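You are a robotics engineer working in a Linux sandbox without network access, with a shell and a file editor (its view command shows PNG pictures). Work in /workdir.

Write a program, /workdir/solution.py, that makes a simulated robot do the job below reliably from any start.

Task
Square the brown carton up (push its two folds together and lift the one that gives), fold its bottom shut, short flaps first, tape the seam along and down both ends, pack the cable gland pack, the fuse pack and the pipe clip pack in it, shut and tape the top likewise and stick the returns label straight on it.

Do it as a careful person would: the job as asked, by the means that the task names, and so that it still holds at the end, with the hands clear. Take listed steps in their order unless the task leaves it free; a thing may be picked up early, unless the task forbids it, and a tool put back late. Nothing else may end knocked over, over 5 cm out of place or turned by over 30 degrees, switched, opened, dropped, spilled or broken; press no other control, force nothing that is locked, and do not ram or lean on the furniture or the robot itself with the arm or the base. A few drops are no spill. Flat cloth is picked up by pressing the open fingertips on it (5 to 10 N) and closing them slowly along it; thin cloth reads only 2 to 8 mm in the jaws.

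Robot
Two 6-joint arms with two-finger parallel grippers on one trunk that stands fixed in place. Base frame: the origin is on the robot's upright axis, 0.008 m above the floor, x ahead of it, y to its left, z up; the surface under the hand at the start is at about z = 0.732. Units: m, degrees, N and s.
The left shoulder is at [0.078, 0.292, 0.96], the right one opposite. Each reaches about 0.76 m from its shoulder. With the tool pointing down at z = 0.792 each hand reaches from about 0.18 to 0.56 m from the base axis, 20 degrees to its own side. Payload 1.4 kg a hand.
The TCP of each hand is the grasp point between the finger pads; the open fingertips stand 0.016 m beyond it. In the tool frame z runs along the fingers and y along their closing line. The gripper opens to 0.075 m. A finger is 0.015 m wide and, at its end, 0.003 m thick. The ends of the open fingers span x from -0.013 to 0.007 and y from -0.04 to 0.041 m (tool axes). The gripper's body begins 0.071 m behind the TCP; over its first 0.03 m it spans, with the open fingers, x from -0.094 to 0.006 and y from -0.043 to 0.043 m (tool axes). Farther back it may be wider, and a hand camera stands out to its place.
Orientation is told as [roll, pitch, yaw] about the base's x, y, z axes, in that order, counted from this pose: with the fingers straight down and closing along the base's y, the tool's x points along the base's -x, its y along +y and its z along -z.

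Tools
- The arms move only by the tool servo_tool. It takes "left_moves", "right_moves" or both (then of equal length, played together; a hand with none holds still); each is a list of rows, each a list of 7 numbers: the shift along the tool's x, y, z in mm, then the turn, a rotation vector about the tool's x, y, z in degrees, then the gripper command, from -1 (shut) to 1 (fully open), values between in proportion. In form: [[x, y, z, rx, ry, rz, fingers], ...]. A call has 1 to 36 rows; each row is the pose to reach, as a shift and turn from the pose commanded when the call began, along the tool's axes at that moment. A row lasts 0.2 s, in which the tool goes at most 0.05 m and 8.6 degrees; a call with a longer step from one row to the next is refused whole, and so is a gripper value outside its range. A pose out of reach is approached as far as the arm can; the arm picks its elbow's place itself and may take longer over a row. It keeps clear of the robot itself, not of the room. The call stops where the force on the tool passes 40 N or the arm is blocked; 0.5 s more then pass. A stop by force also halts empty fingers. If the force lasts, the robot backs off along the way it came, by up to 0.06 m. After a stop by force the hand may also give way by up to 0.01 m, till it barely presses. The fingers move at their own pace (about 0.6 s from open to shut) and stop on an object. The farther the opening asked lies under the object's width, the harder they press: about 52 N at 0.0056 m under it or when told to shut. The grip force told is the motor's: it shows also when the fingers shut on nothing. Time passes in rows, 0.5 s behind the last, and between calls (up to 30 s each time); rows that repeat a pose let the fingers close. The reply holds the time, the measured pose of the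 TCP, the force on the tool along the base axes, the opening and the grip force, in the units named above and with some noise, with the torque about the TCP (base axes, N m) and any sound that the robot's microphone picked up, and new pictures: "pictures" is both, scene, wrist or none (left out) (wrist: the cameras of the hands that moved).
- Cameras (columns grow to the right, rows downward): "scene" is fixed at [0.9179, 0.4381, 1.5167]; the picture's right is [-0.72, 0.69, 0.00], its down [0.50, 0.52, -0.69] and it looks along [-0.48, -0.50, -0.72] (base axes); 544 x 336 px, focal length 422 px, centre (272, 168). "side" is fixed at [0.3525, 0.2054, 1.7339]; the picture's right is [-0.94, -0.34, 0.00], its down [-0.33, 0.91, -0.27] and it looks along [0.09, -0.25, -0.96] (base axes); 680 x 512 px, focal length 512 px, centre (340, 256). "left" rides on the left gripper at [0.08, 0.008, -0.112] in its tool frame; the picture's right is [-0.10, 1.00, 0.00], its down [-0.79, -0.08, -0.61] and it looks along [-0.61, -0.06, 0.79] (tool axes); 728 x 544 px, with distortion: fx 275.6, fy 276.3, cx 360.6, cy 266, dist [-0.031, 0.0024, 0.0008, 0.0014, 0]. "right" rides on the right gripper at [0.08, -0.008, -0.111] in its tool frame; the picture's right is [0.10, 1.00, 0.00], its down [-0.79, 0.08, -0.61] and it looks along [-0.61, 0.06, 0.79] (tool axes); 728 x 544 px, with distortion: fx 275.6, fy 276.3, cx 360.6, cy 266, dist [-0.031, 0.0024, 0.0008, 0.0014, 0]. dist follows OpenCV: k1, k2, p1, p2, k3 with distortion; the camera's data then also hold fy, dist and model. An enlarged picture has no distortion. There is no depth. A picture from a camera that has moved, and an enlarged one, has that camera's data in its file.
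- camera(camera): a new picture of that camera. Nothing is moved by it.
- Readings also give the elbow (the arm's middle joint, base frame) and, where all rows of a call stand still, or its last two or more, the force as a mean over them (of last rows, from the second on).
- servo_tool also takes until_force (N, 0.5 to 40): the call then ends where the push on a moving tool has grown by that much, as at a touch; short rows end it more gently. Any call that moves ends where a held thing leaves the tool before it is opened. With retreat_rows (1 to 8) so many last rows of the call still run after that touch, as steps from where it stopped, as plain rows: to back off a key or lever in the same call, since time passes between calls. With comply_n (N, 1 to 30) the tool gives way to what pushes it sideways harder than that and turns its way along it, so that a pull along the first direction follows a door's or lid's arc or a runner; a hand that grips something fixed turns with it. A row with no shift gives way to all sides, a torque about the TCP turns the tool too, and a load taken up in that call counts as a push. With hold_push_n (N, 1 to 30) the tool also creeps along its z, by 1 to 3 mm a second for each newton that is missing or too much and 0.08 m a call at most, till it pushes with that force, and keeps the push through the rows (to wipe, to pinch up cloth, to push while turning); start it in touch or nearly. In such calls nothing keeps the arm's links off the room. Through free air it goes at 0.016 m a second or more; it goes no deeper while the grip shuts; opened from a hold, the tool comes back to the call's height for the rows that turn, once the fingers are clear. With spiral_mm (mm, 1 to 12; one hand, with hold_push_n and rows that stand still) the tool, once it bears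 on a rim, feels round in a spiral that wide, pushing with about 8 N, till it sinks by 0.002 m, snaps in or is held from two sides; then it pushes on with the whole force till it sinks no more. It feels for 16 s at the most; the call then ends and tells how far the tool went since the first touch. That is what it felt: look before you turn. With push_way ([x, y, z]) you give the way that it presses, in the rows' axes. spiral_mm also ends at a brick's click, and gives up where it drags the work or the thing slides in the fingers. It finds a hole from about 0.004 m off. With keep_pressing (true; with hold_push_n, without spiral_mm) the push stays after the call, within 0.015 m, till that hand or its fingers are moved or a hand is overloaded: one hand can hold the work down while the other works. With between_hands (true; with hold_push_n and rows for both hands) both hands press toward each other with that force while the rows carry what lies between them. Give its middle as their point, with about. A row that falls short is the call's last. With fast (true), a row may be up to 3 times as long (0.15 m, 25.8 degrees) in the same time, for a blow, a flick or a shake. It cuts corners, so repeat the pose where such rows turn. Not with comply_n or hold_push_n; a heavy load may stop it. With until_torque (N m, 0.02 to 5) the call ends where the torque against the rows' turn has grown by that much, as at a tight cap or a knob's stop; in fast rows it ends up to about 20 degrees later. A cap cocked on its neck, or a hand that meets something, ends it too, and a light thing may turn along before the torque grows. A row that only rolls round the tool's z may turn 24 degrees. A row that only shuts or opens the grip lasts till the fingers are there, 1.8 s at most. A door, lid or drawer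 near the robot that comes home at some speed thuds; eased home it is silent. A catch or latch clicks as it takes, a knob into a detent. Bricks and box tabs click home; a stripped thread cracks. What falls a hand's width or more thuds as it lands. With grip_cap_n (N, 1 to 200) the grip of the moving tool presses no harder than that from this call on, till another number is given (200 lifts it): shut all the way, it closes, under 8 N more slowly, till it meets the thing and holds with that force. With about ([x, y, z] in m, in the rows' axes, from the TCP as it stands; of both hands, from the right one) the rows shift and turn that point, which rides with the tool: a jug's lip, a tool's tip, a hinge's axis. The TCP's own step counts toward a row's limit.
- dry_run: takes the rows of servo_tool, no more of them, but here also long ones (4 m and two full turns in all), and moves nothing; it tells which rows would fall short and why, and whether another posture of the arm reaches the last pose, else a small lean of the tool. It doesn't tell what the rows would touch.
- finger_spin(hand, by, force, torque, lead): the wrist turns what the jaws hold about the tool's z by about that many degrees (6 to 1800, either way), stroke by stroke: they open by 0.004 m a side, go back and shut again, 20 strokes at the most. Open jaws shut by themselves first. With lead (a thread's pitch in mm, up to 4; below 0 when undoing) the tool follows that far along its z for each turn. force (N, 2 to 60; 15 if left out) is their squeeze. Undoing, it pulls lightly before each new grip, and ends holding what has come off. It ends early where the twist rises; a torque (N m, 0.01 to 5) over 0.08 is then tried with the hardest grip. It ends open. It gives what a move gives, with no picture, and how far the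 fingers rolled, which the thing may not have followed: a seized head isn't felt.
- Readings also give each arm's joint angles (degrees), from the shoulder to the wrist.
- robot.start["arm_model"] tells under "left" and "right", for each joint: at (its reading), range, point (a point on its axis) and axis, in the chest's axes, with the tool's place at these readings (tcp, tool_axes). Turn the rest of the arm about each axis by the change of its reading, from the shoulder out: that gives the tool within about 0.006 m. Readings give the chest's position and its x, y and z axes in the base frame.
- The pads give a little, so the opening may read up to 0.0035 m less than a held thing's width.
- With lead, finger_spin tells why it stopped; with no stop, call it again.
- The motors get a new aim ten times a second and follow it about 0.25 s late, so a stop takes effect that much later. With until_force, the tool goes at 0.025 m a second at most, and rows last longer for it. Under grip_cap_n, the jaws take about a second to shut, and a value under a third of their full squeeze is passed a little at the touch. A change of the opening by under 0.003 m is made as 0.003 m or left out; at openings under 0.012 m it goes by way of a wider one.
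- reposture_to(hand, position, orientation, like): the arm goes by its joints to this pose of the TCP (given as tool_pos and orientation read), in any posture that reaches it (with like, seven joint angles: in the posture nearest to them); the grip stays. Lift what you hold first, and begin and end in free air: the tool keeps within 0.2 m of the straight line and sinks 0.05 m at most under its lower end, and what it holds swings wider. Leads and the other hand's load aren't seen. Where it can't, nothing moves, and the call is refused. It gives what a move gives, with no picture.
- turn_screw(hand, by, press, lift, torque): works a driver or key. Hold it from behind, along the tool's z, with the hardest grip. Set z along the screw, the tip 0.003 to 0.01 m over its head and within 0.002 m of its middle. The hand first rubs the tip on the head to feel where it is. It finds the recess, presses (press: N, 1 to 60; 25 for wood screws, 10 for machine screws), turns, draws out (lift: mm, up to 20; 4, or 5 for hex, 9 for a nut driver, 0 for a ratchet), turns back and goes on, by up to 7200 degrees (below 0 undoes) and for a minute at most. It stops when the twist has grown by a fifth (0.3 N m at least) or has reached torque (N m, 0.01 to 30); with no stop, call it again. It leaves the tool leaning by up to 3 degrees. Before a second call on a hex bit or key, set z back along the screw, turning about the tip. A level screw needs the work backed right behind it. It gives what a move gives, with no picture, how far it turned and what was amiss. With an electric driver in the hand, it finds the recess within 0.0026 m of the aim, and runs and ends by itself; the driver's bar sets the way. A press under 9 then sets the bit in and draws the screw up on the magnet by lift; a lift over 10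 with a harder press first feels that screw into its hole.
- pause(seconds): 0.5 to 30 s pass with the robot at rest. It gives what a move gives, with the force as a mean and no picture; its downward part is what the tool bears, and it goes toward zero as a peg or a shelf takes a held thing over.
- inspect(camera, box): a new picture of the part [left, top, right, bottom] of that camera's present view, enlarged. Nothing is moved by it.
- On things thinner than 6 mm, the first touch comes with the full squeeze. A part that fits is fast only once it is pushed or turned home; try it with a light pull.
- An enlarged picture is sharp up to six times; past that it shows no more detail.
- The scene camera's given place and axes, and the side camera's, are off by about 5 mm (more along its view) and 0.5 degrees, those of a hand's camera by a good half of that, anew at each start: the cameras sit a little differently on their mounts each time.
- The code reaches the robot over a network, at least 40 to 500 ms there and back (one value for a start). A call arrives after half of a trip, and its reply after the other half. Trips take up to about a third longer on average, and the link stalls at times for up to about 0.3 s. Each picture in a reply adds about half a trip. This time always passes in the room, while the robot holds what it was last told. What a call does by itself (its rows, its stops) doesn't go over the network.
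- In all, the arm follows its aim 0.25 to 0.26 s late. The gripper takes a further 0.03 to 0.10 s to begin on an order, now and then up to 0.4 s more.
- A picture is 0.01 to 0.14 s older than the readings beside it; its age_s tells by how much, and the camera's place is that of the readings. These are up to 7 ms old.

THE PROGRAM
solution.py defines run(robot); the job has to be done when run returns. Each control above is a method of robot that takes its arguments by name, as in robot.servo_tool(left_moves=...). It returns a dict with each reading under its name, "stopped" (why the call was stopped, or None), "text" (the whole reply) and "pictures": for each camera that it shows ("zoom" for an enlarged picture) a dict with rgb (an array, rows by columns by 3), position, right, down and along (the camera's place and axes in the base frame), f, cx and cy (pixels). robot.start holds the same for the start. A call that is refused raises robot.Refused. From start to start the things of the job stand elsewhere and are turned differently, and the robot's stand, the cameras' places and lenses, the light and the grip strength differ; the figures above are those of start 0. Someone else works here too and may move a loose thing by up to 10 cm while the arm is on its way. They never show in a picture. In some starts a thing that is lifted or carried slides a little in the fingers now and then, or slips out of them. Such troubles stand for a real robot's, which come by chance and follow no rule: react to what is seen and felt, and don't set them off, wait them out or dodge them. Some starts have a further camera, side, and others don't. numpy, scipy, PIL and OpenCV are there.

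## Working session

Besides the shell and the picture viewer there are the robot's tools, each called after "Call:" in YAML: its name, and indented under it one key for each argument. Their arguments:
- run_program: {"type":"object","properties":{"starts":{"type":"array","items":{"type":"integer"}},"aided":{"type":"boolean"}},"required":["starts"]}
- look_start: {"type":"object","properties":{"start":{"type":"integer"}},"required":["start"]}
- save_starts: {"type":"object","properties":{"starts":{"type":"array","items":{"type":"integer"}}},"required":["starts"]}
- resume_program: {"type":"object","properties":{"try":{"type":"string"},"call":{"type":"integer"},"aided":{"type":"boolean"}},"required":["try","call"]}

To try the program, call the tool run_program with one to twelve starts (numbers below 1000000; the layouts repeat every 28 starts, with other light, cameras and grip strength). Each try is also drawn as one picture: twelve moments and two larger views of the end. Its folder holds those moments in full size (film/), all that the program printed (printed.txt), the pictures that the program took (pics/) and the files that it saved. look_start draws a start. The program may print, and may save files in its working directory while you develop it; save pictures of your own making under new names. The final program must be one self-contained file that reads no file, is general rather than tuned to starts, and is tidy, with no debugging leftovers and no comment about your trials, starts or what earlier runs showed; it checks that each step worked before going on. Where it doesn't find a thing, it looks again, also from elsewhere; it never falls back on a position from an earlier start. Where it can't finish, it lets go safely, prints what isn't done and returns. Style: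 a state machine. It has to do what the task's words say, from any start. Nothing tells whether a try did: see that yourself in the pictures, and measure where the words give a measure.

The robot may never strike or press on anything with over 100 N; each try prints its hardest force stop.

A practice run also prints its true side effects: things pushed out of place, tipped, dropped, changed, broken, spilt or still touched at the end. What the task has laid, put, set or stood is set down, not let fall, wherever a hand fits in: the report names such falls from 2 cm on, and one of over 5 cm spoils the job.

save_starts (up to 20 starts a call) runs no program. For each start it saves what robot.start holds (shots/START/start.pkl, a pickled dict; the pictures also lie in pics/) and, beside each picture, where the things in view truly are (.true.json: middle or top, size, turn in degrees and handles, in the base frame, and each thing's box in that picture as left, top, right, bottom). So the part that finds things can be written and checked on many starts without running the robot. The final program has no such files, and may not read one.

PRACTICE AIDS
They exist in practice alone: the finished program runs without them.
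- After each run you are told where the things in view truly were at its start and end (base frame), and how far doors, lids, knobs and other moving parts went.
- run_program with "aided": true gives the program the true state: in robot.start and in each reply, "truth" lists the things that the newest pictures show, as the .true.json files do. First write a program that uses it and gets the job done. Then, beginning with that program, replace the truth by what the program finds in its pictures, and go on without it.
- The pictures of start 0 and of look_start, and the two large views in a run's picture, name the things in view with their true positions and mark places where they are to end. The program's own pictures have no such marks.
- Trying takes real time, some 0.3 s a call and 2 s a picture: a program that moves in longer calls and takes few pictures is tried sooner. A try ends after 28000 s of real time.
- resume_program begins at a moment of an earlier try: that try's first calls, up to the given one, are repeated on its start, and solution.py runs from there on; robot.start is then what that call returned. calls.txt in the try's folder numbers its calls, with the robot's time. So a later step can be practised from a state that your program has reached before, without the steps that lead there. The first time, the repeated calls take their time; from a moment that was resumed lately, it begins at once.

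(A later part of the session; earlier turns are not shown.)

```bash
cd /workdir && cat job1.py job4.py
```

```text
class Squaring(Looking):
    """From the flat carton to the tube that stands bottom up."""

    def arrange(self):
        """Makes room: puts packs aside and slides the flat carton to where both hands can get at its folds."""
        room, body = self.room, self.body
        if self.carton and self.glimpse():
            return self.stand
        self.carton, self.work = None, plan_place(room)
        if self.setbacks['square']:
            room.flat.gauge(self.glances(room.flat.T[:3, 3], 0.3))
        if room.flat.corner > FLAT:
            return self.square
        for _ in range(4):
            self.sight(room.flat)
            path, claimed = plan_layout(body.arms, room, self.work)
            for pack in room.packs:
                if pack.block().distance(claimed).min() < 0.01:
                    self.put_aside(pack, claimed)
            if len(path) == 1:
                return self.square
            choices = [(0, 0.1, 0.01), (-0.04, 0.15, 0.01), (-0.09, 0.16, 0.01)], [(0, -0.1, 0.011)]
            self.slide(body.arms, path, [points @ path[3, :3, :3] for points in choices], room.around())
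            room.flat.T = path[-1]
        raise Setback('the flat carton does not slide into place')

    def square(self):
        """Pushes the folds together, lifts the right one, and folds the carton well past square, since it springs back.
        With each attempt the right finger meets its fold at another height."""
        body, room = self.body, self.room
        slants = rate_squaring(body.arms, room.flat.T[None], room.around(*room.packs))[1][0]
        gap = (0.011, 0.007, 0.014)[self.setbacks['square'] % 3]

        def ways(stage, force, down=(0, 0), raised=0.0):
            A, B = (room.flat.T @ T for T in at_folds(*stage, slants=slants, gap=gap))
            push = force * unit(app(B, TIP) - app(A, TIP))
            return (Way(A, push * [1, 1, 0] - down[0] * Z, 0),
                    Way(shifted(B, raised * Z), -push - down[1] * Z, np.interp(stage[0], [20, 45], [gap, 0.025])))

        def squeeze(*steps, speed=0.06):
            for step in steps:
                body.move(*ways(*step), speed=speed)
                if max(np.linalg.norm(arm.error()) for arm in body.arms) > 0.065:
                    raise Setback('a finger has slipped off its fold')
            return np.linalg.norm(app(self.left.T, TIP) - app(self.right.T, TIP))

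        def let_go():
            body.move(*(backed(arm.goal, 0.05) for arm in body.arms), speed=0.1)

        def prise():
            span = squeeze((beside, 0, (4, 3)), ((FLAT,), 8, (4, 3)), ((FLAT,), 12, (5, 4)), speed=0.05)
            squeeze(((FLAT,), 14, (5, -1), 0.02), ((FLAT,), 21, (6, -1), 0.03), speed=0.04)
            if squeeze(*OPENING[:3]) > span - 0.011:
                squeeze(((18,), 13, (4, 0)), ((FLAT,), 10), (beside, 0))
                let_go()
                raise Setback('the carton has not opened')
            return OPENING[3:]

        corner = room.flat.corner
        beside = corner, 0, 0.035, 0.009 if corner == FLAT else 0.015
        self.bring({arm: Way(shifted(way.T, 0.04 * Z), gap=way.gap) for arm, way in zip(body.arms, ways(beside, 0))})
        if not self.sight(room.flat):
            return self.arrange
        squeeze((beside, 0), speed=0.05)
        squeeze(*prise() if corner == FLAT else [((corner,), 5, (4, 0))] + [step for step in OPENING if step[0][0] > corner])
        squeeze(*((overfolded(angle), 5, (-0.5, -0.5)) for angle in (90, 110, 125, 140)), speed=0.08)
        body.wait(8)
        squeeze(((120, 22, 0.08), 3), ((97, 0, 0.09), 1.5), ((88, 0, 0.09), 0.5), ((80, 0, 0.09, 0.012), 0))
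        let_go()
        self.carton = Carton(room.flat.T @ LYING)
        if not self.glimpse() or self.right.clearance(self.right.q, self.carton.blocks()) < 0.015:
            self.pull_free(ways((90, 0, 0.09), 0)[1].T)
        if abs(self.carton.corner - 90) < 15:
            self.done.add('square the carton')
        return self.stand

    def pull_free(self, T):
        """The carton comes along with the right hand if a fingertip is caught in the slot between two flaps. That hand
        then returns to its pose at the fold, and the left one holds the carton down and askew, which widens the slot."""
        body, (left, right) = self.body, self.body.arms
        self.carton = Carton(self.room.flat.T @ LYING)
        body.go(right, T, speed=0.06)
        R, off = gripping(-Z, 70)
        poses = at(app(self.carton.B, [(0.02, 0.079 + up, 0) for up in (0.04, 0)]), R)
        above, on = Options(left, poses, [self.obstacles()] * 2, 0, off).best(right.balls(right.q)[None]).poses
        body.travel(left, above, self.obstacles(), 0)
        body.go(left, [on, Way(on, -8 * Z)], speed=0.05)
        askew = self.carton.B[:3, :2] @ [cos(110), sin(110) - 1] * WIDTH
        body.move(Way(shifted(on, askew), -8 * Z), [shifted(T, askew), backed(shifted(T, askew), 0.08), backed(T, 0.07)], speed=0.04)
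        body.go(left, [Way(on, -4 * Z), on, above], speed=0.06)
        body.clear(left, right)
        self.locate()

    def stand(self):
        """Takes the lying carton by its upper flap and stands it on its other end."""
        if self.carton.B[2, 2] > 0.5:
            return self.take_pack if self.carton.upper_end() == 'top' else self.turn_gun
        self.lift_by_flap()
        return self.stand

    def lift_by_flap(self):
        """Where the hand cannot get at the flap, the carton is only brought back to where it ought to lie."""
        body, arm, carton = self.body, self.left, self.carton
        path = stand_path(carton, self.work)
        try:
            poses, balls, _ = plan_stand(arm, path, carton.corner, self.room.around())
        except Setback:
            return self.lift_by_walls(0.02 * Y, 0.102, self.work @ ON_ITS_SIDE if carton.lower == SHUT else self.room.flat.T @ LYING)
        self.stand_by(self.right, [Balls(balls.reshape(-1, 4))] + [block for B in path for block in carton.at(B).blocks()])
        body.travel(arm, poses[0], self.obstacles(), 0.05)
        if self.moved():
            return
        body.go(arm, [poses[1], Way(shifted(poses[1], 0.005 * Z), gap=0.018)], speed=0.1)
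        if body.grip(arm, 0, 40) < 0.001:
            raise Setback('the flap was missed')
        arm.carry(1.0, app(inv(poses[2]), path[1, :3, 3]))
        standing = shifted(self.work, -carton.ends()[0] * Z)
        carton.others = [standing, carton.B]
        body.go(arm, list(poses[2:-2]), speed=0.12)
        body.settle(arm)
        body.go(arm, poses[-2], speed=0.04)
        carton.B = standing
        arm.carry()
        body.go(arm, [poses[-2], Way(poses[-2], gap=0.012)], rest=3)
        body.grip(arm, 0.05)
        body.go(arm, poses[-1], speed=0.1)
        self.locate()

    def lift_by_walls(self, pivot, height, there):
        """Both hands lift the carton between two fingertips, under which it is free to swing, and set it down in a new pose."""
        body, carton = self.body, self.carton
        try:
            path, plans = plan_lift(body.arms, carton, there, pivot, self.room.z + height, self.room.around())
        except Setback:
            return self.shove(there)

        def lead(k, squeeze, lift=0.0, speed=0.06):
            body.move(*(Way(plan.poses[k], arm.sign * squeeze * path[k][:3, 0] + lift * Z) for arm, plan in zip(body.arms, plans)), speed=speed)
            if max(np.linalg.norm(arm.error()) for arm in body.arms) > 0.016:
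                body.move(*(shifted(arm.goal, -0.03 * arm.sign * path[k][:3, 0]) for arm in body.arms), speed=speed)
                body.clear(*body.arms)
                raise Setback('the carton has slipped from between the hands')

        self.bring({arm: Way(plan.poses[0], gap=0) for arm, plan in zip(body.arms, plans)})
        if self.moved():
            return
        body.settle(*body.arms)
        for squeeze in (0, 3, SQUEEZE):
            lead(1, squeeze)
        carton.others = [there, path[3] @ inv(path[2]) @ carton.B]
        for k in (2, 3, 4, 5):
            lead(k, SQUEEZE, 0.5, 0.04)
        carton.B = there
        for k, squeeze in ((5, 3), (5, 0), (6, 0)):
            lead(k, squeeze)
        for arm in body.arms:
            self.rest(arm, self.obstacles())
        self.locate()

    def shove(self, there):
        plan, arm = plan_shove(self.body.arms, self.carton, there, self.room.around())
        self.prod(arm, plan, self.moved)
        self.locate()

    def centre(self, loose=()):
        """Finds the standing carton, and brings it back to the work place if it has strayed."""
        for _ in range(3):
            B = self.locate(loose)
            off, turn = np.linalg.norm((B - self.work)[:2, 3] - [0.01, 0]), heading(B[:, 0]) - heading(self.work[:, 0])
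            if off < 0.04 and -6 < turn < 10 and overreach(B) < max(0.015, overreach(self.work) + 0.012):
                break
            if self.carton.lower == OPENED and max(self.carton.upper) < 30:
                self.lift_by_flap()
            else:
                height = -self.carton.ends()[0]
                self.lift_by_walls(0.02 * Z, height + 0.023, shifted(self.work, height * Z))
        return self.carton.B


class Packing(Taping):
    """Turning the carton over and filling it."""

    def turn_over(self):
        """From here on the carton's frame points to its top."""
        self.carton = Carton(self.carton.B @ pose(R=rot(X, 180)), 180 - self.carton.corner, OPENED, SHUT)
        return self.turn

    def turn(self):
        """Lifted off its middle, the carton swings round by a quarter turn."""
        distance, angle = apart(self.carton.B, self.work @ ON_ITS_SIDE)
        if distance < 0.035 and angle < 12:
            return self.stand
        self.lift_by_walls(PIVOT, 0.187 if angle > 60 else 0.135, self.work @ ON_ITS_SIDE)
        return self.turn

    def take_pack(self):
        arm, room = self.left, self.room
        pack = next((pack for pack in room.packs if 'pack the ' + pack.name not in self.done), None)
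        if pack is None:
            return self.fold_short_flaps
        self.centre()
        try:
            plan_packing(arm, room, pack, self.carton)
        except Setback:
            self.put_aside(pack, app(self.carton.B, rim(0.3, 0.24, FLOOR)))
        self.fetch(arm, pack, lambda: plan_packing(arm, room, pack, self.carton))
        return self.stow_pack

    def stow_pack(self):
        body, arm, B = self.body, self.left, self.carton.B
        pack = next(pack for pack in self.room.packs if pack.held is not None)
        self.stand_by(self.right, [Balls(arm.balls(ik(arm.sign, way_in(B, pack, pack.held))[0]).reshape(-1, 4))])
        body.travel(arm, way_in(B, pack, pack.held)[0], self.obstacles())
        self.check_hold(arm, pack)
        if self.moved():
            return self.stow_pack
        poses = list(way_in(B, pack, pack.held))
        for k, T in enumerate(poses[:-1]):
            body.go(arm, T, speed=0.06)
            if np.linalg.norm(arm.error()) > 0.018:
                body.go(arm, poses[k::-1], speed=0.06)
                raise Setback('the hand does not go into the carton')
            body.settle(arm, tries=2)
        for aside in np.outer([0, 0.005, 0.009], np.sign(BERTHS[pack.name].across) * B[:3, 1]):
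            above, down = (shifted(T, aside) for T in poses[-2:])
            body.go(arm, [above, down, Way(down, -1.5 * Z)], speed=0.04)
            if arm.error()[2] < 0.005:
                break
        if arm.error()[2] > 0.02:
            body.go(arm, poses[::-1], speed=0.06)
            raise Setback('the %s does not go down into the carton' % pack.name)
        arm.carry()
        pack.T, pack.held = arm.T @ inv(pack.held), None
        body.go(arm, arm.goal)
        body.grip(arm, pack.size[1] + 0.007)
        body.go(arm, poses[-2::-1], speed=0.06)
        if not self.inside(pack):
            pack.fallen = True
            raise Setback('the %s is not in the carton' % pack.name)
        return self.take_pack

    def inside(self, pack):
        """Looks into the carton from above, and counts a pack as packed if its colour shows there.
        A little of that will do if something covers the card where the pack was laid."""
        self.rest(self.left, self.obstacles(), -20)
        self.look_at(self.right, app(self.carton.B, 0.03 * X), (0.33, 0.38), 0.97)
        view = self.eyes.view('right')
        area = view.read(pack.colour, app(self.carton.B, grid((-0.1, -0.07), (0.1, 0.07), 0.005, 0)))[0].sum() * 0.005 ** 2
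        card, seen = view.read('brown', app(pack.T, grid(-pack.size / 4, pack.size / 4, 0.005, pack.size[2])))
        covered = not pack.fallen and card.sum() < 0.5 * seen.sum()
        if area > (0.01 if covered else 0.12) * pack.size[0] * pack.size[1]:
            self.done.add('pack the ' + pack.name)
        return 'pack the ' + pack.name in self.done
```

```bash
cd /workdir && cat step1.py
```

```text
# ---------------------------------------------------------------- taking things up and putting them down

Holds = namedtuple('Holds', 'taken held cost')


def backed(poses, by=0.06):
    return poses @ pose(-by * Z)


def way_out(arm, by=0.06):
    """A pose back along the fingers, or more upward where the arm's limits are in the way."""
    poses = np.array([shifted(arm.goal, by * unit(up * Z - arm.goal[:3, 2])) for up in (0, 0.5, 1, 2, 4)])
    return poses[np.minimum(arm.leeway(poses), 2).argmax()]


def pack_holds(pack, tilts=range(-60, 61, 10), along=0.0, rolls=(-20, -10, 0, 10, 20)):
    """Ways to take a pack across its width. Taken with the jaws askew, it rights itself between them."""
    ways = [(yaw, tilt, roll) for yaw in (0, 180) for tilt in tilts for roll in rolls]
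    tip = max(0.006, pack.size[2] - 0.024) * Z
    held = np.array([at(tip + along * cos(yaw) * X, rot(Z, yaw) @ rot(Y, tilt) @ DOWN)[0] for yaw, tilt, _ in ways])
    taken = np.array([shifted(turned(T, tip, X, roll), max(0, 0.04 * sin(abs(roll)) + 0.003 - tip[2]) * Z)
                      for T, (_, _, roll) in zip(held, ways)])
    return Holds(taken, held, np.array([(tilt / 50) ** 2 + (roll / 400 / pack.size[2]) ** 2 for _, tilt, roll in ways]))


def plan_carry(arm, thing, holds, spots, around, cost=0.0):
    """How to take a thing and where of the spots to put it: the tool in its frame, taking and holding, and the spot."""
    gap = thing.load.gap
    taking = rate_holds(arm, thing.T @ holds.taken, around, gap, holds.cost)
    good = np.flatnonzero(taking < taking.min() + 2.5)
    putting = rate_holds(arm, (spots[:, None] @ holds.held[good]).reshape(-1, 4, 4), around, gap,
                         np.add.outer(cost + np.zeros(len(spots)), taking[good]).ravel())
    spot, k = divmod(putting.argmin(), len(good))
    return holds.taken[good[k]], holds.held[good[k]], spots[spot]


def plan_aside(arm, packer, room, pack, work, claimed, around):
    """A plan for an arm to put a pack clear of the claimed space, where it is easy to take for packing."""
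    spots = places(np.arange(0.2, 0.74, 0.02), np.arange(-0.06, 0.66 if arm is packer else 0.1, 0.02), range(-75, 76, 15), room.z)
    outline = grid((-0.05, -0.04), (0.05, 0.04), 0.02, 0.01).reshape(-1, 3)
    free = np.minimum(spacing(spots, outline, around[1:] + claimed), room.inset(spots[:, :3, 3]) - 0.05)
    good = free > 0.008
    holds, later = pack_holds(pack, (-40, -50, -60), rolls=[0]), room.around(pack) + [Block(work, (0.23, 0.16, 0.36))] * (arm is packer)
    cost = rate_holds(packer, (spots[good][:, None] @ holds.held[:3]).reshape(-1, 4, 4), later, OPEN,
                      np.add.outer(2 * np.exp(-free[good] / 0.02), [0, 0.4, 2]).ravel()).reshape(-1, 3).min(1)
    best = np.argsort(cost)[:min(120, np.isfinite(cost).sum())]
    spots = np.concatenate([spots[good][best] @ pose(R=rot(Z, turn)) for turn in (0, 180)])
    return plan_carry(arm, pack, pack_holds(pack), spots, around, np.tile(cost[best], 2))


# ---------------------------------------------------------------- squaring the carton and standing it up

LYING, SQUEEZE = pose((-0.02, 0, 0.079), rot(X, 90)), 7
# Steps of opening the carton: the angle at its corners, the push between its folds, and the push of each hand downward.
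OPENING = [((18,), 20, (5, 0)), ((26,), 16, (4, 0)), ((34,), 13, (4, 0)), ((45,), 9, (4, 0)), ((57,), 6, (4, 0)), ((70,), 5, (3, 0))]


def at_folds(corner, roll=0.0, foot=0.035, off=0.0, slants=(0, 0), gap=0.011):
    """The two tools at the folds of the opening carton, in the frame of the flat one. The carton is opened by
    `corner` and rolled about its lowest hinge, which lies at `foot`. While it is flat the trailing fingers stand
    on the table, which puts the leading ones at the height of the folds."""
    hinge = np.array([foot, 0, BOARD])
    folds = hinge + LENGTH * (sin(roll) * Z - cos(roll) * X), hinge + WIDTH * (cos(corner - roll) * X + sin(corner - roll) * Z)
    across, notched = unit(folds[1] - folds[0]), ramp(corner, 20, 70)
    left = rot(Z, slants[0] / 3) @ rot(X, slants[0]) @ rot(Y, -np.interp(corner, [30, 70, 140], [20, 35, 48]))
    right = rot(X, slants[1]) @ rot(Y, np.interp(corner, [0, 70, 140], [25, 50, 58]))
    return (at(folds[0] - (0.003 + off) * across, left @ aim(-Z, x=-Y), TIP + [0.005, -0.003, 0])[0],
            at(folds[1] + (0.002 - 0.006 * notched + off) * across, right @ aim(-Z, x=-Y), TIP + [0.005, (0.003 + gap / 2) * (1 - notched), 0])[0])


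def overfolded(corner):
    """The roll that keeps the folds level while the carton is folded past square, and where its foot is then."""
    return corner, 0.6 * max(0, corner - 70), np.interp(corner, [70, 140], [0.035, 0.06])


def stand_path(carton, work):
    """The carton on its way to stand at the work place, with its seam level. Hanging by its flap it droops, so
    it is turned a little past upright."""
    B, path = carton.B, []
    turn = wrap(heading(work[:, 0]) - heading(B[:, 0]))
    roll = heading((B[:3, :3].T @ rot(Z, -turn) @ work[:3, 1])[1:])
    for t, past, lift in ((0, 0, 0), (0.25, 0, 0.015), (0.5, 0, 0.025), (0.8, 0, 0.025), (1, 6, 0.02), (1, 3.5, 0)):
        R = rot(Z, turn * t) @ B[:3, :3] @ rot(X, roll * t - past)
        foot = min(R[2] @ (0, y, z) for y in (-0.079, 0.079) for z in carton.ends())
        path.append(pose((*blend(B, work, t)[:2, 3], work[2, 3] + lift - foot), R))


def plan_stand(arm, path, corner, around):
    """The tool holds the upper long flap along the path. It comes at it a little from above."""
    ways, choices = [], np.array([(slant, dip) for slant in range(-60, 1, 10) for dip in (12, 20)])
    for slant, dip in choices:
        poses = path @ flap_frame(pose(), 1, 0, corner) @ pose((0, 0.075 * cos(corner), 0.057), rot(X, slant) @ aim(-Z, x=Y))
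        poses[0] = turned(poses[0], poses[0, :3, 3], path[0, :3, 0], -dip)
        ways.append([shifted(poses[0], 0.05 * path[0, :3, 2]), *poses, backed(poses[-1], 0.07)])
    return Options(arm, ways, [around] * len(ways[0]), 0.05, (choices[:, 0] / 50) ** 2 + (choices[:, 1] - 12) / 6).best()


def overreach(spots):
    """How much farther places are from the left shoulder than suits its hand."""
    return np.linalg.norm(spots[..., :2, 3] - [0.078, 0.292], axis=-1) - 0.585


def plan_place(room):
    """Where the carton is best stood to be worked on: clear of the table's edge, and within the left hand's reach."""
    spots = places(np.arange(0.38, 0.55, 0.005), np.arange(-0.2, -0.02, 0.005), (-42, -44, -46), room.z)
    off = (spots[:, :2, 3] - [0.435, -0.09]) / [0.03, 0.04]
    cost = dot(off, off) + ((heading(spots[:, :, 0].T) - np.interp(spots[:, 0, 3], [0.45, 0.51], [-46, -42])) / 2) ** 2
    outline = rim(0.228, 0.158, 0.03)
    for thing, wanted in ((room.leaflet, 0.06), (room.label, 0.08)):
        cost += np.exp((wanted - spacing(spots, outline, [thing.block()])) / 0.02)
    cost += np.exp((0.135 - room.inset(spots[:, :3, 3])) / 0.015)
    return spots[(cost + np.exp(overreach(spots) / 0.005)).argmin()]


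def rate_squaring(arms, spots, around):
    """For each place of the flat carton, the cost of squaring it there and the slants of the two tools."""
    slants = np.arange(0, 31, 10)
    stages = np.array([[at_folds(*stage, slants=(slant, slant)) for stage in
                        ((FLAT, 0, 0.035, 0.012), (70,), overfolded(135), (85, 0, 0.09, 0.03))] for slant in slants])
    costs = np.array([Options(arm, (spots[:, None, None] @ stages[:, :, k]).reshape(-1, 4, 4, 4), [around[1:]] * 4, 0.015,
                              np.tile((slants / 22) ** 2, len(spots)), 5000, False).rating.reshape(len(spots), -1)
                      for k, arm in enumerate(arms)])
    return costs.min(2).sum(0), slants[costs.argmin(2)].T


def plan_layout(arms, room, work):
    """The path along which the flat carton is slid to where it can be squared and stood up (one pose if it lies
    there), and the points of the table that all this claims."""
    F, around = room.flat.T, room.around(*room.packs)
    things = [thing.block() for thing in (room.leaflet, room.label, room.gun)]
    outline, overhang = rim(0.374, 0.253, 0.01), [Block(room.label.T, (0.076, 0.114, 1))]
    claim = np.vstack([outline, rim(0.5, 0.08, 0.01)])
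    spots = places(work[0, 3] + np.arange(-0.08, 0.07, 0.02), np.arange(-0.24, 0.05, 0.02), range(-110, -59, 10), room.z)
    free = np.minimum(spacing(spots, outline, things), spacing(spots, outline, overhang))
    spots = np.array([F, *spots[(free > 0.02) & (room.inset(spots[:, :3, 3]) > 0.12)]])
    cost = rate_squaring(arms, spots, around)[0] + [2 * (T != F).any() + np.dot(apart(T, F), [5, 0.02]) for T in spots]
    cost += 1.5 * sum(spacing(spots, claim, [pack.block()]) < 0.015 for pack in room.packs)
    least, best = min(0.012, spacing(F, outline, things) - 0.002), (np.inf,)
    for k in np.argsort(cost):
        if cost[k] >= best[0]:
            break
        stand = stand_path(Carton(spots[k] @ LYING), work)
        slides = [np.array([shifted(blend(F, spots[k], t), -swerve * np.sqrt(4 * t * (1 - t)) * room.edge[:3, 0])
                            for t in np.linspace(0, 1, 7 if k else 1)]) for swerve in (0, 0.03, 0.06)]
        slides = [path for path in slides if spacing(path, outline, things).min() > least]
        with suppress(Setback):
            total = (cost[k] + plan_stand(arms[0], stand, 90, around).cost
                     + np.exp((0.012 - spacing(stand, cuboid((0.25, 0.158, 0.253)), around[1:])) / 0.008).sum())
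            if slides and total < best[0]:
                points = [app(T, outline) for T in slides[0]] + [app(spots[k], claim), app(work, grid((-0.2, -0.12), (0.2, 0.12), 0.04, 0.01))]
                best = total, slides[0], np.vstack([p.reshape(-1, 3) for p in points])
    if len(best) == 1:
        raise Setback('there is no room to square the carton')
    return best[1:]


def plan_slide(arms, path, choices, obstacles):
    """Each arm has a choice of points to press on, the best one first."""
    R, off = gripping(-Z, 61)
    options = [Options(arm, np.concatenate([at([app(T, point) for T in path] + [app(path[0], point + 0.03 * Z)], R) for point in points]),
                       [obstacles] * (len(path) + 1), 0, np.add.outer(range(len(points)), 2 * off).ravel())
               for arm, points in zip(arms, choices)]
    return [plan._replace(poses=plan.poses[:-1]) for plan in (together(*options) if len(arms) == 2 else [options[0].best()])]


def plan_lift(arms, carton, there, pivot, high, around):
    """Two fingertips on the end walls are an axle. It turns the carton just off the table, then goes up, and comes down
    forward so that a hanging edge does not dig in. Returns the axle's path and the arms' plans."""
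    first, last = (pose(app(T, pivot), rot(Z, heading(T[:, 0]))) for T in (carton.B, there))
    low, before = first[2, 3] + 0.003, last @ pose(-0.5 * (high - last[2, 3]) * Y)
    path = [first] * 2 + [shifted(T, (z - T[2, 3]) * Z) for T, z in ((first, low), (before, low), (before, high))] + [last] * 2
    swing = [blend(inv(first) @ carton.B @ pose(pivot), inv(last) @ there @ pose(pivot), t) @ inv(pose(pivot)) for t in np.linspace(0, 1, 5)]
    scenes = [around + [block for B in swing[:1 if k < 4 else 5] for block in carton.at(T @ B).blocks()] for k, T in enumerate(path)]
    options = []
    for arm, contact in zip(arms, (TIP, TIP + 0.008 * X)):
        R, off = gripping(arm.sign * (first + last)[:3, 0], 68)
        poses = at([app(T, -arm.sign * (0.115 + gap) * X) for T, gap in zip(path, (0.025, 0, 0, 0, 0, 0, 0.025))], R, contact)
        free = arm.leeway(arm.pressing(poses[:, 1:-1], arm.sign * SQUEEZE * first[:3, 0])).min(1)
        options.append(Options(arm, poses, scenes, 0, 2 * off + 3 * np.exp(-free.clip(-20) / 3)))
    return path, together(*options)


def plan_shove(arms, carton, there, around):
    """One fingertip pushes low on a wall, so that the carton slides and turns toward a pose. Returns the plan and the arm."""
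    B, found = carton.B, []
    up, half = B[2, :3].round(), np.array([0.114, 0.079, 0.05])
    wanted = np.r_[(there - B)[:2, 3], 0.3 * np.radians(wrap(heading(there[:, 0]) - heading(B[:, 0])))]
    for out, along, arm in product([out for out in (X, -X, Y, -Y) if not out @ up], (-0.8, 0, 0.8), arms):
        lever, push = B[:3, :3] @ (half * (out + along * cross(up, out))), -B[:3, :3] @ out
        spin = cross(lever, push)[2] / (0.1 ** 2 + lever @ lever)
        motion = np.r_[(push - spin * cross(Z, lever))[:2], 0.3 * spin]
        length = min(0.05, wanted @ motion / (motion @ motion))
        if length > 0.005:
            R, off = gripping(push, 61)
            poses = at([B[:3, 3] + lever - 0.04 * Z + d * push for d in (-0.025, length)], R)
            with suppress(Setback):
                cost = 2 * off + 200 * np.linalg.norm(wanted - length * motion)
                found.append((Options(arm, poses, [around + carton.blocks(), around], 0, cost).best(), arm))
    if not found:
        raise Setback('the carton is out of reach')
    return min(found, key=lambda way: way[0].cost)


def plan_topple(arms, room, thing, around):
    """A fingertip pushes over a thing that stands on edge: the gun onto its plate, a pack onto either face.
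    A low one would only slide, so it is rolled over by its top. Returns the plan and the arm."""
    thick, found = thing.size[2], []
    middle = app(thing.T, [*thing.pieces[0].mean(0)[:2], thick / 2])
    top = middle + (middle[2] - room.z) * Z
    for side, arm in product([-1] if thing is room.gun else [-1, 1], arms):
        push = side * thing.T[:3, 2]
        landing = middle + 0.06 * push
        tight = np.exp((0.04 - min(room.inset(landing), *(o.distance(landing) for o in around[1:]))) / 0.02)
        if top[2] - room.z > 2 * thick:
            (R, off), stroke = leaning(push, 112), [(-0.025 - thick / 2, -0.011), (0.008 + 0.4 * thick, -0.011)]
        else:
            (R, off), stroke = gripping(unit(-Z - 0.3 * push), 50), [(0.004, 0.025), (0.004, -0.006), (0.055, -0.013), (0.055, 0.025)]
        poses = at([top + along * push + up * Z for along, up in stroke], R)
        with suppress(Setback):
            found.append((Options(arm, poses, [around + [thing.block()]] + [around] * (len(stroke) - 1), 0, 2 * off + tight).best(), arm))
    if not found:
        raise Setback('the %s is out of reach' % thing.name)
    return min(found, key=lambda way: way[0].cost)


def in_reach(arm, room, thing, holds, worst=5):
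    with suppress(Setback):
        return rate_holds(arm, thing.T @ holds.taken, room.around(thing), thing.load.gap, holds.cost).min() < worst


def rate_holds(arm, poses, around, gap, cost):
    return Options(arm, np.stack([backed(poses), poses], 1), [around] * 2, gap, cost).rating


def plan_draw(arm, room, thing, obstacles):
    """A straight path that brings a thing nearer to an arm."""
    home = np.array([0.35, 0.3, room.z] if arm.sign > 0 else [0.42, -0.45, thing.T[2, 3]]) - thing.T[:3, 3]
    paths = np.array([[shifted(thing.T, t * rot(Z, turn) @ unit(home)) for t in np.linspace(0, length, 6)]
                      for turn in range(-60, 61, 10) for length in (0.06, 0.1, 0.14, 0.18)])
    ends = paths[:, -1, :3, 3]
    free = np.minimum(spacing(paths[:, 1:], rim(*thing.size[:2], 0) + thing.middle, obstacles).min(1), room.inset(ends) - 0.05)
    return paths[(np.linalg.norm(ends - thing.T[:3, 3] - home, axis=1) + 0.1 * np.exp(-free / 0.01)).argmin()]
```

```bash
cd /workdir && cat room.py job9.py
```

```text
# ---------------------------------------------------------------- the things on the table

def disc(radius, middle):
    return np.array([(radius * cos(a), radius * sin(a), 0) for a in range(0, 360, 18)]) + middle


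class Thing:
    """Something that stands on the table: the pieces of it that show a colour, the box that encloses it,
    and the stretch of table and the turns in which it is looked for."""

    def __init__(self, name, colour, pieces, size, middle, region, yaws, load=None):
        self.name, self.colour, self.pieces, self.region, self.yaws = name, colour, pieces, region, yaws
        self.size, self.middle, self.load = np.array(size), np.array([*middle, size[2] / 2]), load
        self.T = self.held = self.holder = None
        self.fallen = False

    def burden(self, arm, held):
        """Tells an arm that it holds the thing, with the tool at this pose in the thing's frame."""
        H, load, self.holder = inv(held), self.load, arm.name
        arm.carry(load.weight, app(H, load.middle), app(H, load.contact), np.column_stack([app(H, load.balls[:, :3]), load.balls[:, 3]]))
        return arm

    def find_hold(self, view, tool, held):
        """Between the jaws the thing can have slid. Returns the tool's pose in its frame, or None if it is not made out.
        Nothing can be told while its main piece is hidden by the hand or right under the lens."""
        def shape(x):
            return [app(tool @ inv(held @ pose(x[:3], rot(Z, x[3]))), piece) for piece in self.pieces]

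        if self.fallen or (app(inv(held), self.pieces[0].mean(0))[::2] < [-0.05, -0.025]).any():
            return held
        x, share = max((fit([view], shape, self.colour, (along, 0, out, 0), (0.02, 0.004, 0.02, 3), (0.016, 0.008, 0.004, 0.003))
                        for along, out in ((0, 0), (0.02, 0), (-0.02, 0), (0, -0.02))), key=lambda found: found[1])
        return held @ pose(x[:3] * [1, 0, 1]) if share > 0.5 else None

    def block(self, T=None):
        return Block(self.T if T is None else T, self.size, self.middle)

    def refine(self, views, z, guess, play=0.003):
        """Fits the thing to the views, with some play in its height. That counts in full only if more than one piece is seen."""
        x, share = fit(views, lambda x: [app(place(x, x[3]), piece) for piece in self.pieces], self.colour, [*guess, z], (0.02, 0.02, 10, play))
        T = place(x, x[3])
        seen = sorted(sum(len(view.edges([app(T, piece)], self.colour, 0.004)[0]) for view in views) for piece in self.pieces)
        return share * min(1, seen[-2:][0] / 15), T

    def candidates(self, views, z, region):
        corners = np.concatenate(self.pieces)
        extent = np.sqrt(np.ptp(corners[:, 0]) * np.ptp(corners[:, 1]))
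        step = 0.02 if extent > 0.2 else 0.008
        spots = patches(views, self.colour, *region, z + min(0.08, 0.9 * corners[:, 2].max()), extent)
        radius = 5 * step + np.linalg.norm(self.middle[:2]) * 1.5
        return sorted((search(views, self.pieces, self.colour, np.array([*spot[:2], z]), radius, step, self.yaws)
                       for spot in spots), key=lambda found: -found[0])

    def find(self, views, z, enough=0.55):
        """Looks for the thing where it was last, then anywhere. Returns whether it was found."""
        if self.fallen:
            return len(views) > 2 and self.find_fallen(views, z)
        tries = []
        if self.T is not None:
            tries.append(self.refine(views, z, spot_of(self.T)))
        if not tries or tries[0][0] < 0.8:
            tries += [self.refine(views, z, x) for _, x in self.candidates(views, z, self.region)[:1]]
        share, T = max(tries, key=lambda found: found[0], default=(0, None))
        if share > enough:
            self.T = pose((*T[:2, 3], z), T[:3, :3])
        return share > enough

    def postures(self):
        """The ways in which the thing can rest on the table."""
        return [pose(-(self.pieces[0] @ R[2]).min() * Z, R) for R in (rot(X, 0), rot(X, 90), rot(Y, 90))]

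    def agreement(self, views, T):
        """How well whatever else shows of the thing suits a pose. Unless it lies as it did, it is found by its last piece alone."""
        return 1

    def find_fallen(self, views, z):
        found = []
        for posture in self.postures():
            part, pieces = copy(self), self.pieces if posture[2, 2] > 0.5 else self.pieces[-1:]
            posture = shifted(posture, app(posture, pieces[0].mean(0)) * [-1, -1, 0])
            part.pieces, part.yaws = [app(posture, piece) for piece in pieces], range(0, 180 * len(pieces), 10)
            for (_, x), turn in product(part.candidates(views, z, WHOLE_TABLE), (0, 180)):
                share, T = part.refine(views, z, x + turn * Z, 0.005)
                T = place(spot_of(T), z) @ posture
                found.append((share * self.agreement(views, T) * (0.7 + 0.3 * len(pieces)), T))
        score, T = max(found, key=lambda one: one[0], default=(0, None))
        if score > 0.4:
            self.T = T
        return score > 0.4


def ajar(corner):
    """The pieces of the carton as it opens, in the frame of the flat one."""
    return carton_pieces(pose((0.075 * (cos(corner) - 1), 0, BOARD + 0.075 * sin(corner)), rot(X, 90)), corner=corner)


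class Blank(Thing):
    """The carton before it is squared. An attempt at that may leave it ajar."""
    corner = FLAT

    def gauge(self, views):
        def shape(x):
            return [app(place(x, self.T[2, 3]), piece) for piece in ajar(x[3])]

        x, share = max((fit(views, shape, self.colour, [*spot_of(self.T), corner], (0.02, 0.02, 10, 15), (0.03, 0.015, 0.006, 0.004))
                        for corner in (FLAT, 25, 50, 80)), key=lambda found: found[1])
        if share > 0.55:
            self.T, self.corner = place(x, self.T[2, 3]), FLAT if x[3] < 8 else x[3]
            self.pieces, self.size[2] = ajar(self.corner), 2 * BOARD + WIDTH * sin(self.corner)
            self.middle[2] = self.size[2] / 2


class Gun(Thing):
    """The tape gun also rests on its hub, or on edge in three ways. Its roll and hub tell these apart."""

    def postures(self):
        on_edge = [pose(height * Z, rot(X, -90) @ rot(Z, turn)) for turn, height in ((-22, 0.061), (51, 0.059), (187, 0.053))]
        return [pose(), pose(0.047 * Z, rot(X, 180))] + on_edge

    def agreement(self, views, T):
        hits = []
        for view in views:
            facing = unit(app(inv(T), view.T[:3, 3]))[2]
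            brown, seen = view.read('brown', app(T, ROLL[None, (facing > -0.25) | (ROLL[:, 1] > 0.025)]))
            blue, shows = view.read('blue', app(T, (HUB[None] + HUB.mean(0)) / 2))
            hits += [*brown[seen], *np.abs(blue - (facing < 0))[shows & (abs(facing) > 0.25)]]
        return sum(hits) / (len(hits) + 1)


LEFT_PART, MIDDLE_PART = ((0.05, -0.3), (0.9, 0.7)), ((0.2, -0.45), (0.72, 0.25))
RIGHT_PART, BACK_PART = ((-0.05, -0.85), (0.85, -0.1)), ((0.4, -0.6), (1.0, 0.45))
WHOLE_TABLE = (0, -0.85), (0.9, 0.7)
TABLE, LABEL_HEIGHT = 1.38, 0.0755
HUB, HANDLE = disc(0.0365, (-0.001, 0.009, 0.054)), cuboid((0.126, 0.02, 0.029), (-0.125, -0.02, 0.03))
ROLL = disc(0.046, (0, 0.009, 0.029))
SLANT = pose(R=rot(X, -29.5))
ROLLER = np.array([0.105, -0.0555, 0.029])

# What matters in carrying a thing: its weight and middle, its working point, balls that enclose it, its width
# between the jaws, how wide they open and how hard they grip for it, and how far it may lie off in them.
Load = namedtuple('Load', 'weight middle contact balls width gap force slack')
GUN = Load(4.3, [0, -0.01, 0.029], ROLLER,
           np.array([(0.03 * cos(a), 0.009 + 0.03 * sin(a), 0.029, 0.031) for a in range(0, 360, 60)]
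                    + [(0.07, -0.04, 0.029, 0.028), (0.092, -0.05, 0.015, 0.016), (0.092, -0.05, 0.043, 0.016)]
                    + [(x, -0.02, 0.029, 0.018) for x in (-0.08, -0.11, -0.14, -0.17)]), 0.022, 0.05, 200, 0.009)


def pack_load(size):
    radius = size[2] / 2
    balls = [(x, y, radius, radius) for x in np.linspace(-1, 1, 4) * (size[0] / 2 - 0.7 * radius)
             for y in np.array([-1, 1]) * (size[1] / 2 - 0.7 * radius)]
    return Load(1.0, radius * Z, radius * Z, np.array(balls), size[1], OPEN, 25, 0.012)


class Room:
    """The table and what stands on it."""

    def __init__(self):
        self.z, self.edge = 0.74, None
        self.flat = Blank('carton', 'brown', ajar(FLAT), (0.37, 0.25, 0.013), (0, 0), MIDDLE_PART, range(-180, 0, 10))
        self.gun = Gun('tape gun', 'blue', [HUB, HANDLE], (0.307, 0.125, 0.058), (-0.038, -0.003),
                       RIGHT_PART, range(-90, 91, 9), GUN)
        self.label = Thing('returns label', 'white', [cuboid((0.076, 0.114, 0.0002), (0, 0, LABEL_HEIGHT))],
                           (0.12, 0.118, 0.075), (0, 0.026), LEFT_PART, range(-180, 0, 10))
        self.leaflet = Thing('leaflet', 'white', [app(SLANT, cuboid((0.42, 0.002, 0.303), (0, 0, 0.1515)))],
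                             (0.42, 0.193, 0.265), (0, 0.0965), BACK_PART, range(-160, -39, 5))
        self.packs = [Thing(name, colour, [cuboid(size, (0, 0, size[2] / 2))], size, (0, 0), LEFT_PART, range(0, 180, 12), pack_load(size))
                      for name, colour, size in (('cable gland pack', 'yellow', (0.1, 0.054, 0.04)),
                                                 ('pipe clip pack', 'red', (0.095, 0.05, 0.038)),
                                                 ('fuse pack', 'green', (0.078, 0.054, 0.02)))]

    def around(self, *without):
        """What the arms have to keep clear of, apart from the carton."""
        blocks = [Block(pose((0.5, 0, self.z - 0.1)), (2, 3, 0.2)),
                  Block(self.leaflet.T @ SLANT, (0.42, 0.1, 0.31), (0, 0.05, 0.155))]
        if self.label not in without:
            blocks.append(Block(self.label.T, (0.076, 0.114, 0.002), (0, 0, LABEL_HEIGHT)))
        loose = [thing for thing in [self.gun] + self.packs if thing not in without and thing.T is not None and thing.held is None]
        return blocks + [thing.block() for thing in [self.label] + loose]

    def find_edge(self, views):
        """Finds the table's front edge and its left end, as a frame midway on that edge whose x points onto the table."""
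        spots = grid((0, -0.7), (1.4, 1.0), 0.005, self.z)
        light, seen = np.moveaxis([view.read('light', spots) for view in views], 1, 0)
        light = np.ma.median(np.ma.masked_array(light, seen == 0), 0).filled(np.nan).astype(np.float32)
        for thing in (self.flat, self.leaflet):
            light[thing.block().distance(spots) < 0.01] = np.nan

        def darkening(T, low, high):
            lines = grid(low, high, 0.005, 0)
            outer, inner = (sample(light, (app(T, lines + d * X) - spots[0, 0]) / 0.005, np.nan) for d in (-0.01, 0.01))
            score = np.nansum(np.clip(outer - inner, -0.04, 0.04), 0)
            return score.max(), T @ pose(lines[0, score.argmax(), 0] * X)

        front = max((darkening(pose(self.flat.T[:3, 3], rot(Z, heading(self.leaflet.T[:, 1]) + turn)), (-0.3, -0.4), (-0.09, 0.6))
                     for turn in range(-22, 23)), key=lambda found: found[0])[1]
        corner = darkening(front @ pose(R=rot(Z, -90)), (-0.8, 0.05), (-0.62, 0.65))[1]
        self.edge = corner @ pose(TABLE / 2 * X, rot(Z, 90))

    def inset(self, points):
        """How far points are from the table's front edge and ends."""
        x, y, _ = np.moveaxis(app(inv(self.edge), points), -1, 0)
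        return np.minimum(x, TABLE / 2 - np.abs(y))


class Carton:
    """The opened carton: its frame, the angle at its corners and the angles of its upper and lower flaps. From
    being lifted until it is seen again, there are other poses in which it may have come to rest. Likewise its
    flaps may have sprung up after a setback."""

    def __init__(self, B, corner=90.0, upper=OPENED, lower=OPENED):
        self.B, self.corner, self.upper, self.lower = B, corner, upper, lower
        self.others, self.sprung = [], False

    def pieces(self):
        return carton_pieces(self.B, self.upper, self.lower, self.corner)

    def ends(self):
        """How far down and up it extends in its own frame."""
        return [sign * (0.0525 + 0.074 * max(0, cos(min(angles)))) for sign, angles in ((-1, self.lower), (1, self.upper))]

    def with_flaps(self, angles):
        """The angles of the upper flaps, with some of them changed."""
        return [angles.get(side, angle) for side, angle in enumerate(self.upper)]

    def upper_end(self):
        return 'top' if self.lower == SHUT else 'bottom'

    def at(self, B):
        return Carton(B, self.corner, self.upper, self.lower)

    def blocks(self):
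        """One block round the carton and its flaps."""
        foot, top = self.ends()
        top = max(top, 0.115 * self.sprung)
        return [Block(self.B, (0.228 + WIDTH * abs(cos(self.corner)), 0.008 + WIDTH * sin(self.corner), top - foot), (top + foot) / 2 * Z)]

    def find(self, views, loose):
        """Fits the carton to the views, near where it was or else up to a hand's width from there. Returns the
        share of its outline that agrees, or 0 if that is too small."""
        loose = list(loose)

        def state(x):
            upper = np.array(self.upper, float)
            upper[loose] = x[4:]
            return pose((*x[:2], self.B[2, 3]), rot(Z, x[2]) @ self.B[:3, :3]), upper, self.lower, x[3]

        def refined(x):
            return fit(views, lambda x: carton_pieces(*state(x)), 'brown', [*x, self.corner, *np.array(self.upper)[loose]],
                       [0.02, 0.02, 10, 6] + [12] * len(loose), (0.024, 0.012, 0.006, 0.004))

        x, share = refined([*self.B[:2, 3], 0])
        if share < 0.75:
            pieces = [piece - self.B[:3, 3] for piece in self.pieces()]
            other = refined(search(views, pieces, 'brown', self.B[:3, 3], 0.12, 0.015, range(-35, 36, 7))[1])
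            x, share = max((x, share), other, key=lambda found: found[1])
        if share > 0.55:
            self.B, self.upper, _, self.corner = state(x)
        return share * (share > 0.55)


# ---------------------------------------------------------------- calibration

def nudge(x):
    return pose(x[:3], Rotation.from_rotvec(x[3:], degrees=True).as_matrix())


Shot = namedtuple('Shot', 'camera tool view')


def calibrate(shots, pieces, guess):
    """Finds the errors of the arms and of the camera mounts under which all shots show the flat carton in
    one place. Returns them with that place (x, y, yaw, z), and corrects the shots' views."""
    signs, cameras = {'left': 1, 'right': -1}, sorted({shot.camera for shot in shots})
    spread = np.array([1, 1, 1, 2, 2, 2, 0.004, 0.004, 0.004] * 2 + [0.003, 0.003, 0.004, 0.4, 0.4, 0.4] * len(cameras)
                      + [0.05, 0.05, 10, 0.01])
    x = start = np.r_[np.zeros(len(spread) - 4), guess]
    seats = np.array([inv(shot.tool) @ shot.view.T for shot in shots])
    taken = {name: [shot.camera == name for shot in shots] for name in signs}
    joints = {name: ik(signs[name], np.array([shot.tool for shot in shots])[taken[name]])[0] for name in signs}

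    def unpack(x):
        errors = {name: (v[:6], v[6:]) for name, v in zip(signs, x[:18].reshape(2, 9))}
        mounts = {camera: nudge(v) for camera, v in zip(cameras, x[18:-4].reshape(-1, 6))}
        tools = np.tile(pose(), (len(shots), 1, 1))
        for name, (offset, shift) in errors.items():
            tools[taken[name]] = pose(shift) @ fk(signs[name], joints[name] + offset)[0]
        poses = tools @ seats @ [mounts[shot.camera] for shot in shots]
        return errors, mounts, poses, app(place(x[-4:], x[-1]), pieces)

    def match(view, placed, reaches):
        def shape(v):
            return app(view.T @ nudge(v) @ inv(view.T), placed)

        v, share = fit([view], shape, 'brown', np.zeros(6), [0.02] * 3 + [6] * 3, reaches)
        rays, ends, _ = view.edges(shape(v), 'brown', 0.004)
        good = (np.abs(misses(view.T, np.concatenate(shape(v)), rays, ends)) < 0.002) & (share > 0.6)
        return rays[good], ends[good]

    def off(x):
        poses, placed = unpack(x)[2:]
        return np.concatenate([misses(T, np.concatenate(placed), *seen) for T, seen in zip(poses, found)])

    for reaches in ((0.04, 0.02, 0.008, 0.004), (0.01, 0.004)):
        found = [match(shot.view, unpack(x)[3], reaches) for shot in shots]
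        x = least_squares(lambda x: np.r_[np.arcsinh(off(x) / 0.005), (x - start) / spread], x, x_scale=spread, max_nfev=15).x
        for shot, T in zip(shots, unpack(x)[2]):
            shot.view.T = T
    if np.mean([len(rays) > 0 for rays, _ in found]) < 0.75 or np.percentile(np.abs(off(x)), 90) > 0.004:
        raise Setback('the pictures do not agree on where the carton lies')
    return *unpack(x)[:2], x[-4:]


# The states in their order. A setback sends the job back to the first one of its line.
STAGES = [('survey', 'measure'), ('arrange', 'square'), ('stand',), ('turn_gun',), ('fold_short_flaps',), ('fold_long_flaps',),
          ('take_gun', 'cover', 'start_tape', 'finish_tape'), ('park_gun',), ('turn_over',), ('turn',), ('take_pack', 'stow_pack'),
          ('return_gun',), ('take_label', 'lay_label', 'press_label', 'check_label')]
TASKS = ['square the carton', 'fold the bottom', 'tape the bottom', 'pack the cable gland pack', 'pack the fuse pack',
         'pack the pipe clip pack', 'fold the top', 'tape the top', 'put the tape gun back', 'stick the label on straight']
MOST_ENTRIES, MOST_SETBACKS = 20, 6


class Job(Labelling):
    """The state machine. Each state is a method that returns the next one."""

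    def run(self, state):
        entries, setbacks = Counter(), self.setbacks
        while state:
            name = state.__name__
            entries[name] += 1
            first = next(stage[0] for stage in STAGES if name in stage)
            if name == first:
                self.body.clear(*self.body.arms)
            try:
                if entries[name] > MOST_ENTRIES:
                    raise Setback('this step is not getting anywhere')
                state = self.enter(state)
            except Exception as setback:
                print('%s: %s' % (name, setback))
                setbacks[name] += 1
                go_on = self.recover() and setbacks[name] < MOST_SETBACKS
                state = go_on and getattr(self, first)
        left = [task for task in TASKS if task not in self.done]
        print('Not done: %s.' % ', '.join(left) if left else 'The job is done.')

    def enter(self, state):
        return state()

    def recover(self):
        """Returns whether the hands could be brought clear."""
        for _ in range(3):
            try:
                self.come_away()
                return True
            except Exception as setback:
                print('recover: %s' % setback)
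        return False

    def come_away(self):
        """Both hands stop pressing, put back what they hold and go to rest. What they have lost is looked for."""
        body, room = self.body, self.room
        if self.work is None:
            return
        if self.carton:
            self.carton.sprung = True
        body.move(*(arm.goal for arm in body.arms))
        held = {getattr(self, thing.holder): thing for thing in [room.gun] + room.packs if thing.held is not None}
        for arm in [arm for arm in held if arm.gap < 0.01]:
            self.feel(arm, held.pop(arm))
        self.retrace()
        for arm, thing in held.items():
            self.put(arm, thing, thing.T)
        for thing in [room.gun] + room.packs:
            if thing.fallen and not (thing in room.packs and self.carton and self.inside(thing)):
                self.set_right(thing)
            thing.fallen = False

    def set_right(self, thing):
        """Finds a thing that has fallen and brings it to lie as it did. The gun may also have rolled out of reach."""
        for _ in range(9):
            self.seek(thing, self.obstacles())
            up = thing.T[2, 2].round()
            if not up:
                plan, arm = plan_topple(self.body.arms, self.room, thing, self.obstacles(thing))
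                self.prod(arm, plan)
            elif thing is self.room.gun and not in_reach(self.right, self.room, thing, moving_holds(up), 4 + up):
                self.draw(self.right, thing, HUB.mean(0) * [1, 1, up > 0], 10)
            elif up < 0:
                self.put(self.right, thing, self.fetch(self.right, thing, lambda: plan_roll(self.right, self.room, self.work)))
            else:
                return
        raise Setback('the %s cannot be set right' % thing.name)

    def retrace(self):
        """The hands go back the way they came since they were last in free air, and grasp nothing. From there the empty ones go to rest."""
        body, busy = self.body, list(self.body.arms)
        trail, body.trail = body.trail, []
        try:
            while busy and trail:
                for arm in [arm for arm in busy if trail[-1].get(arm, 0) is None or arm.clearance(arm.q, self.obstacles()) > 0.015]:
                    if arm.order:
                        arm.carry()
                    if not arm.weight:
                        self.rest(arm, self.obstacles())
                    busy.remove(arm)
                ways = {arm.name: Way(way.T, gap=max(way.gap, arm.order)) for arm, way in trail.pop().items() if arm in busy}
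                if ways:
                    body.move(**ways, speed=0.08)
        finally:
            body.trail = trail
            body.clear(*(arm for arm in body.arms if arm not in busy))


def run(robot):
    job = Job(robot)
    job.run(job.survey)
```

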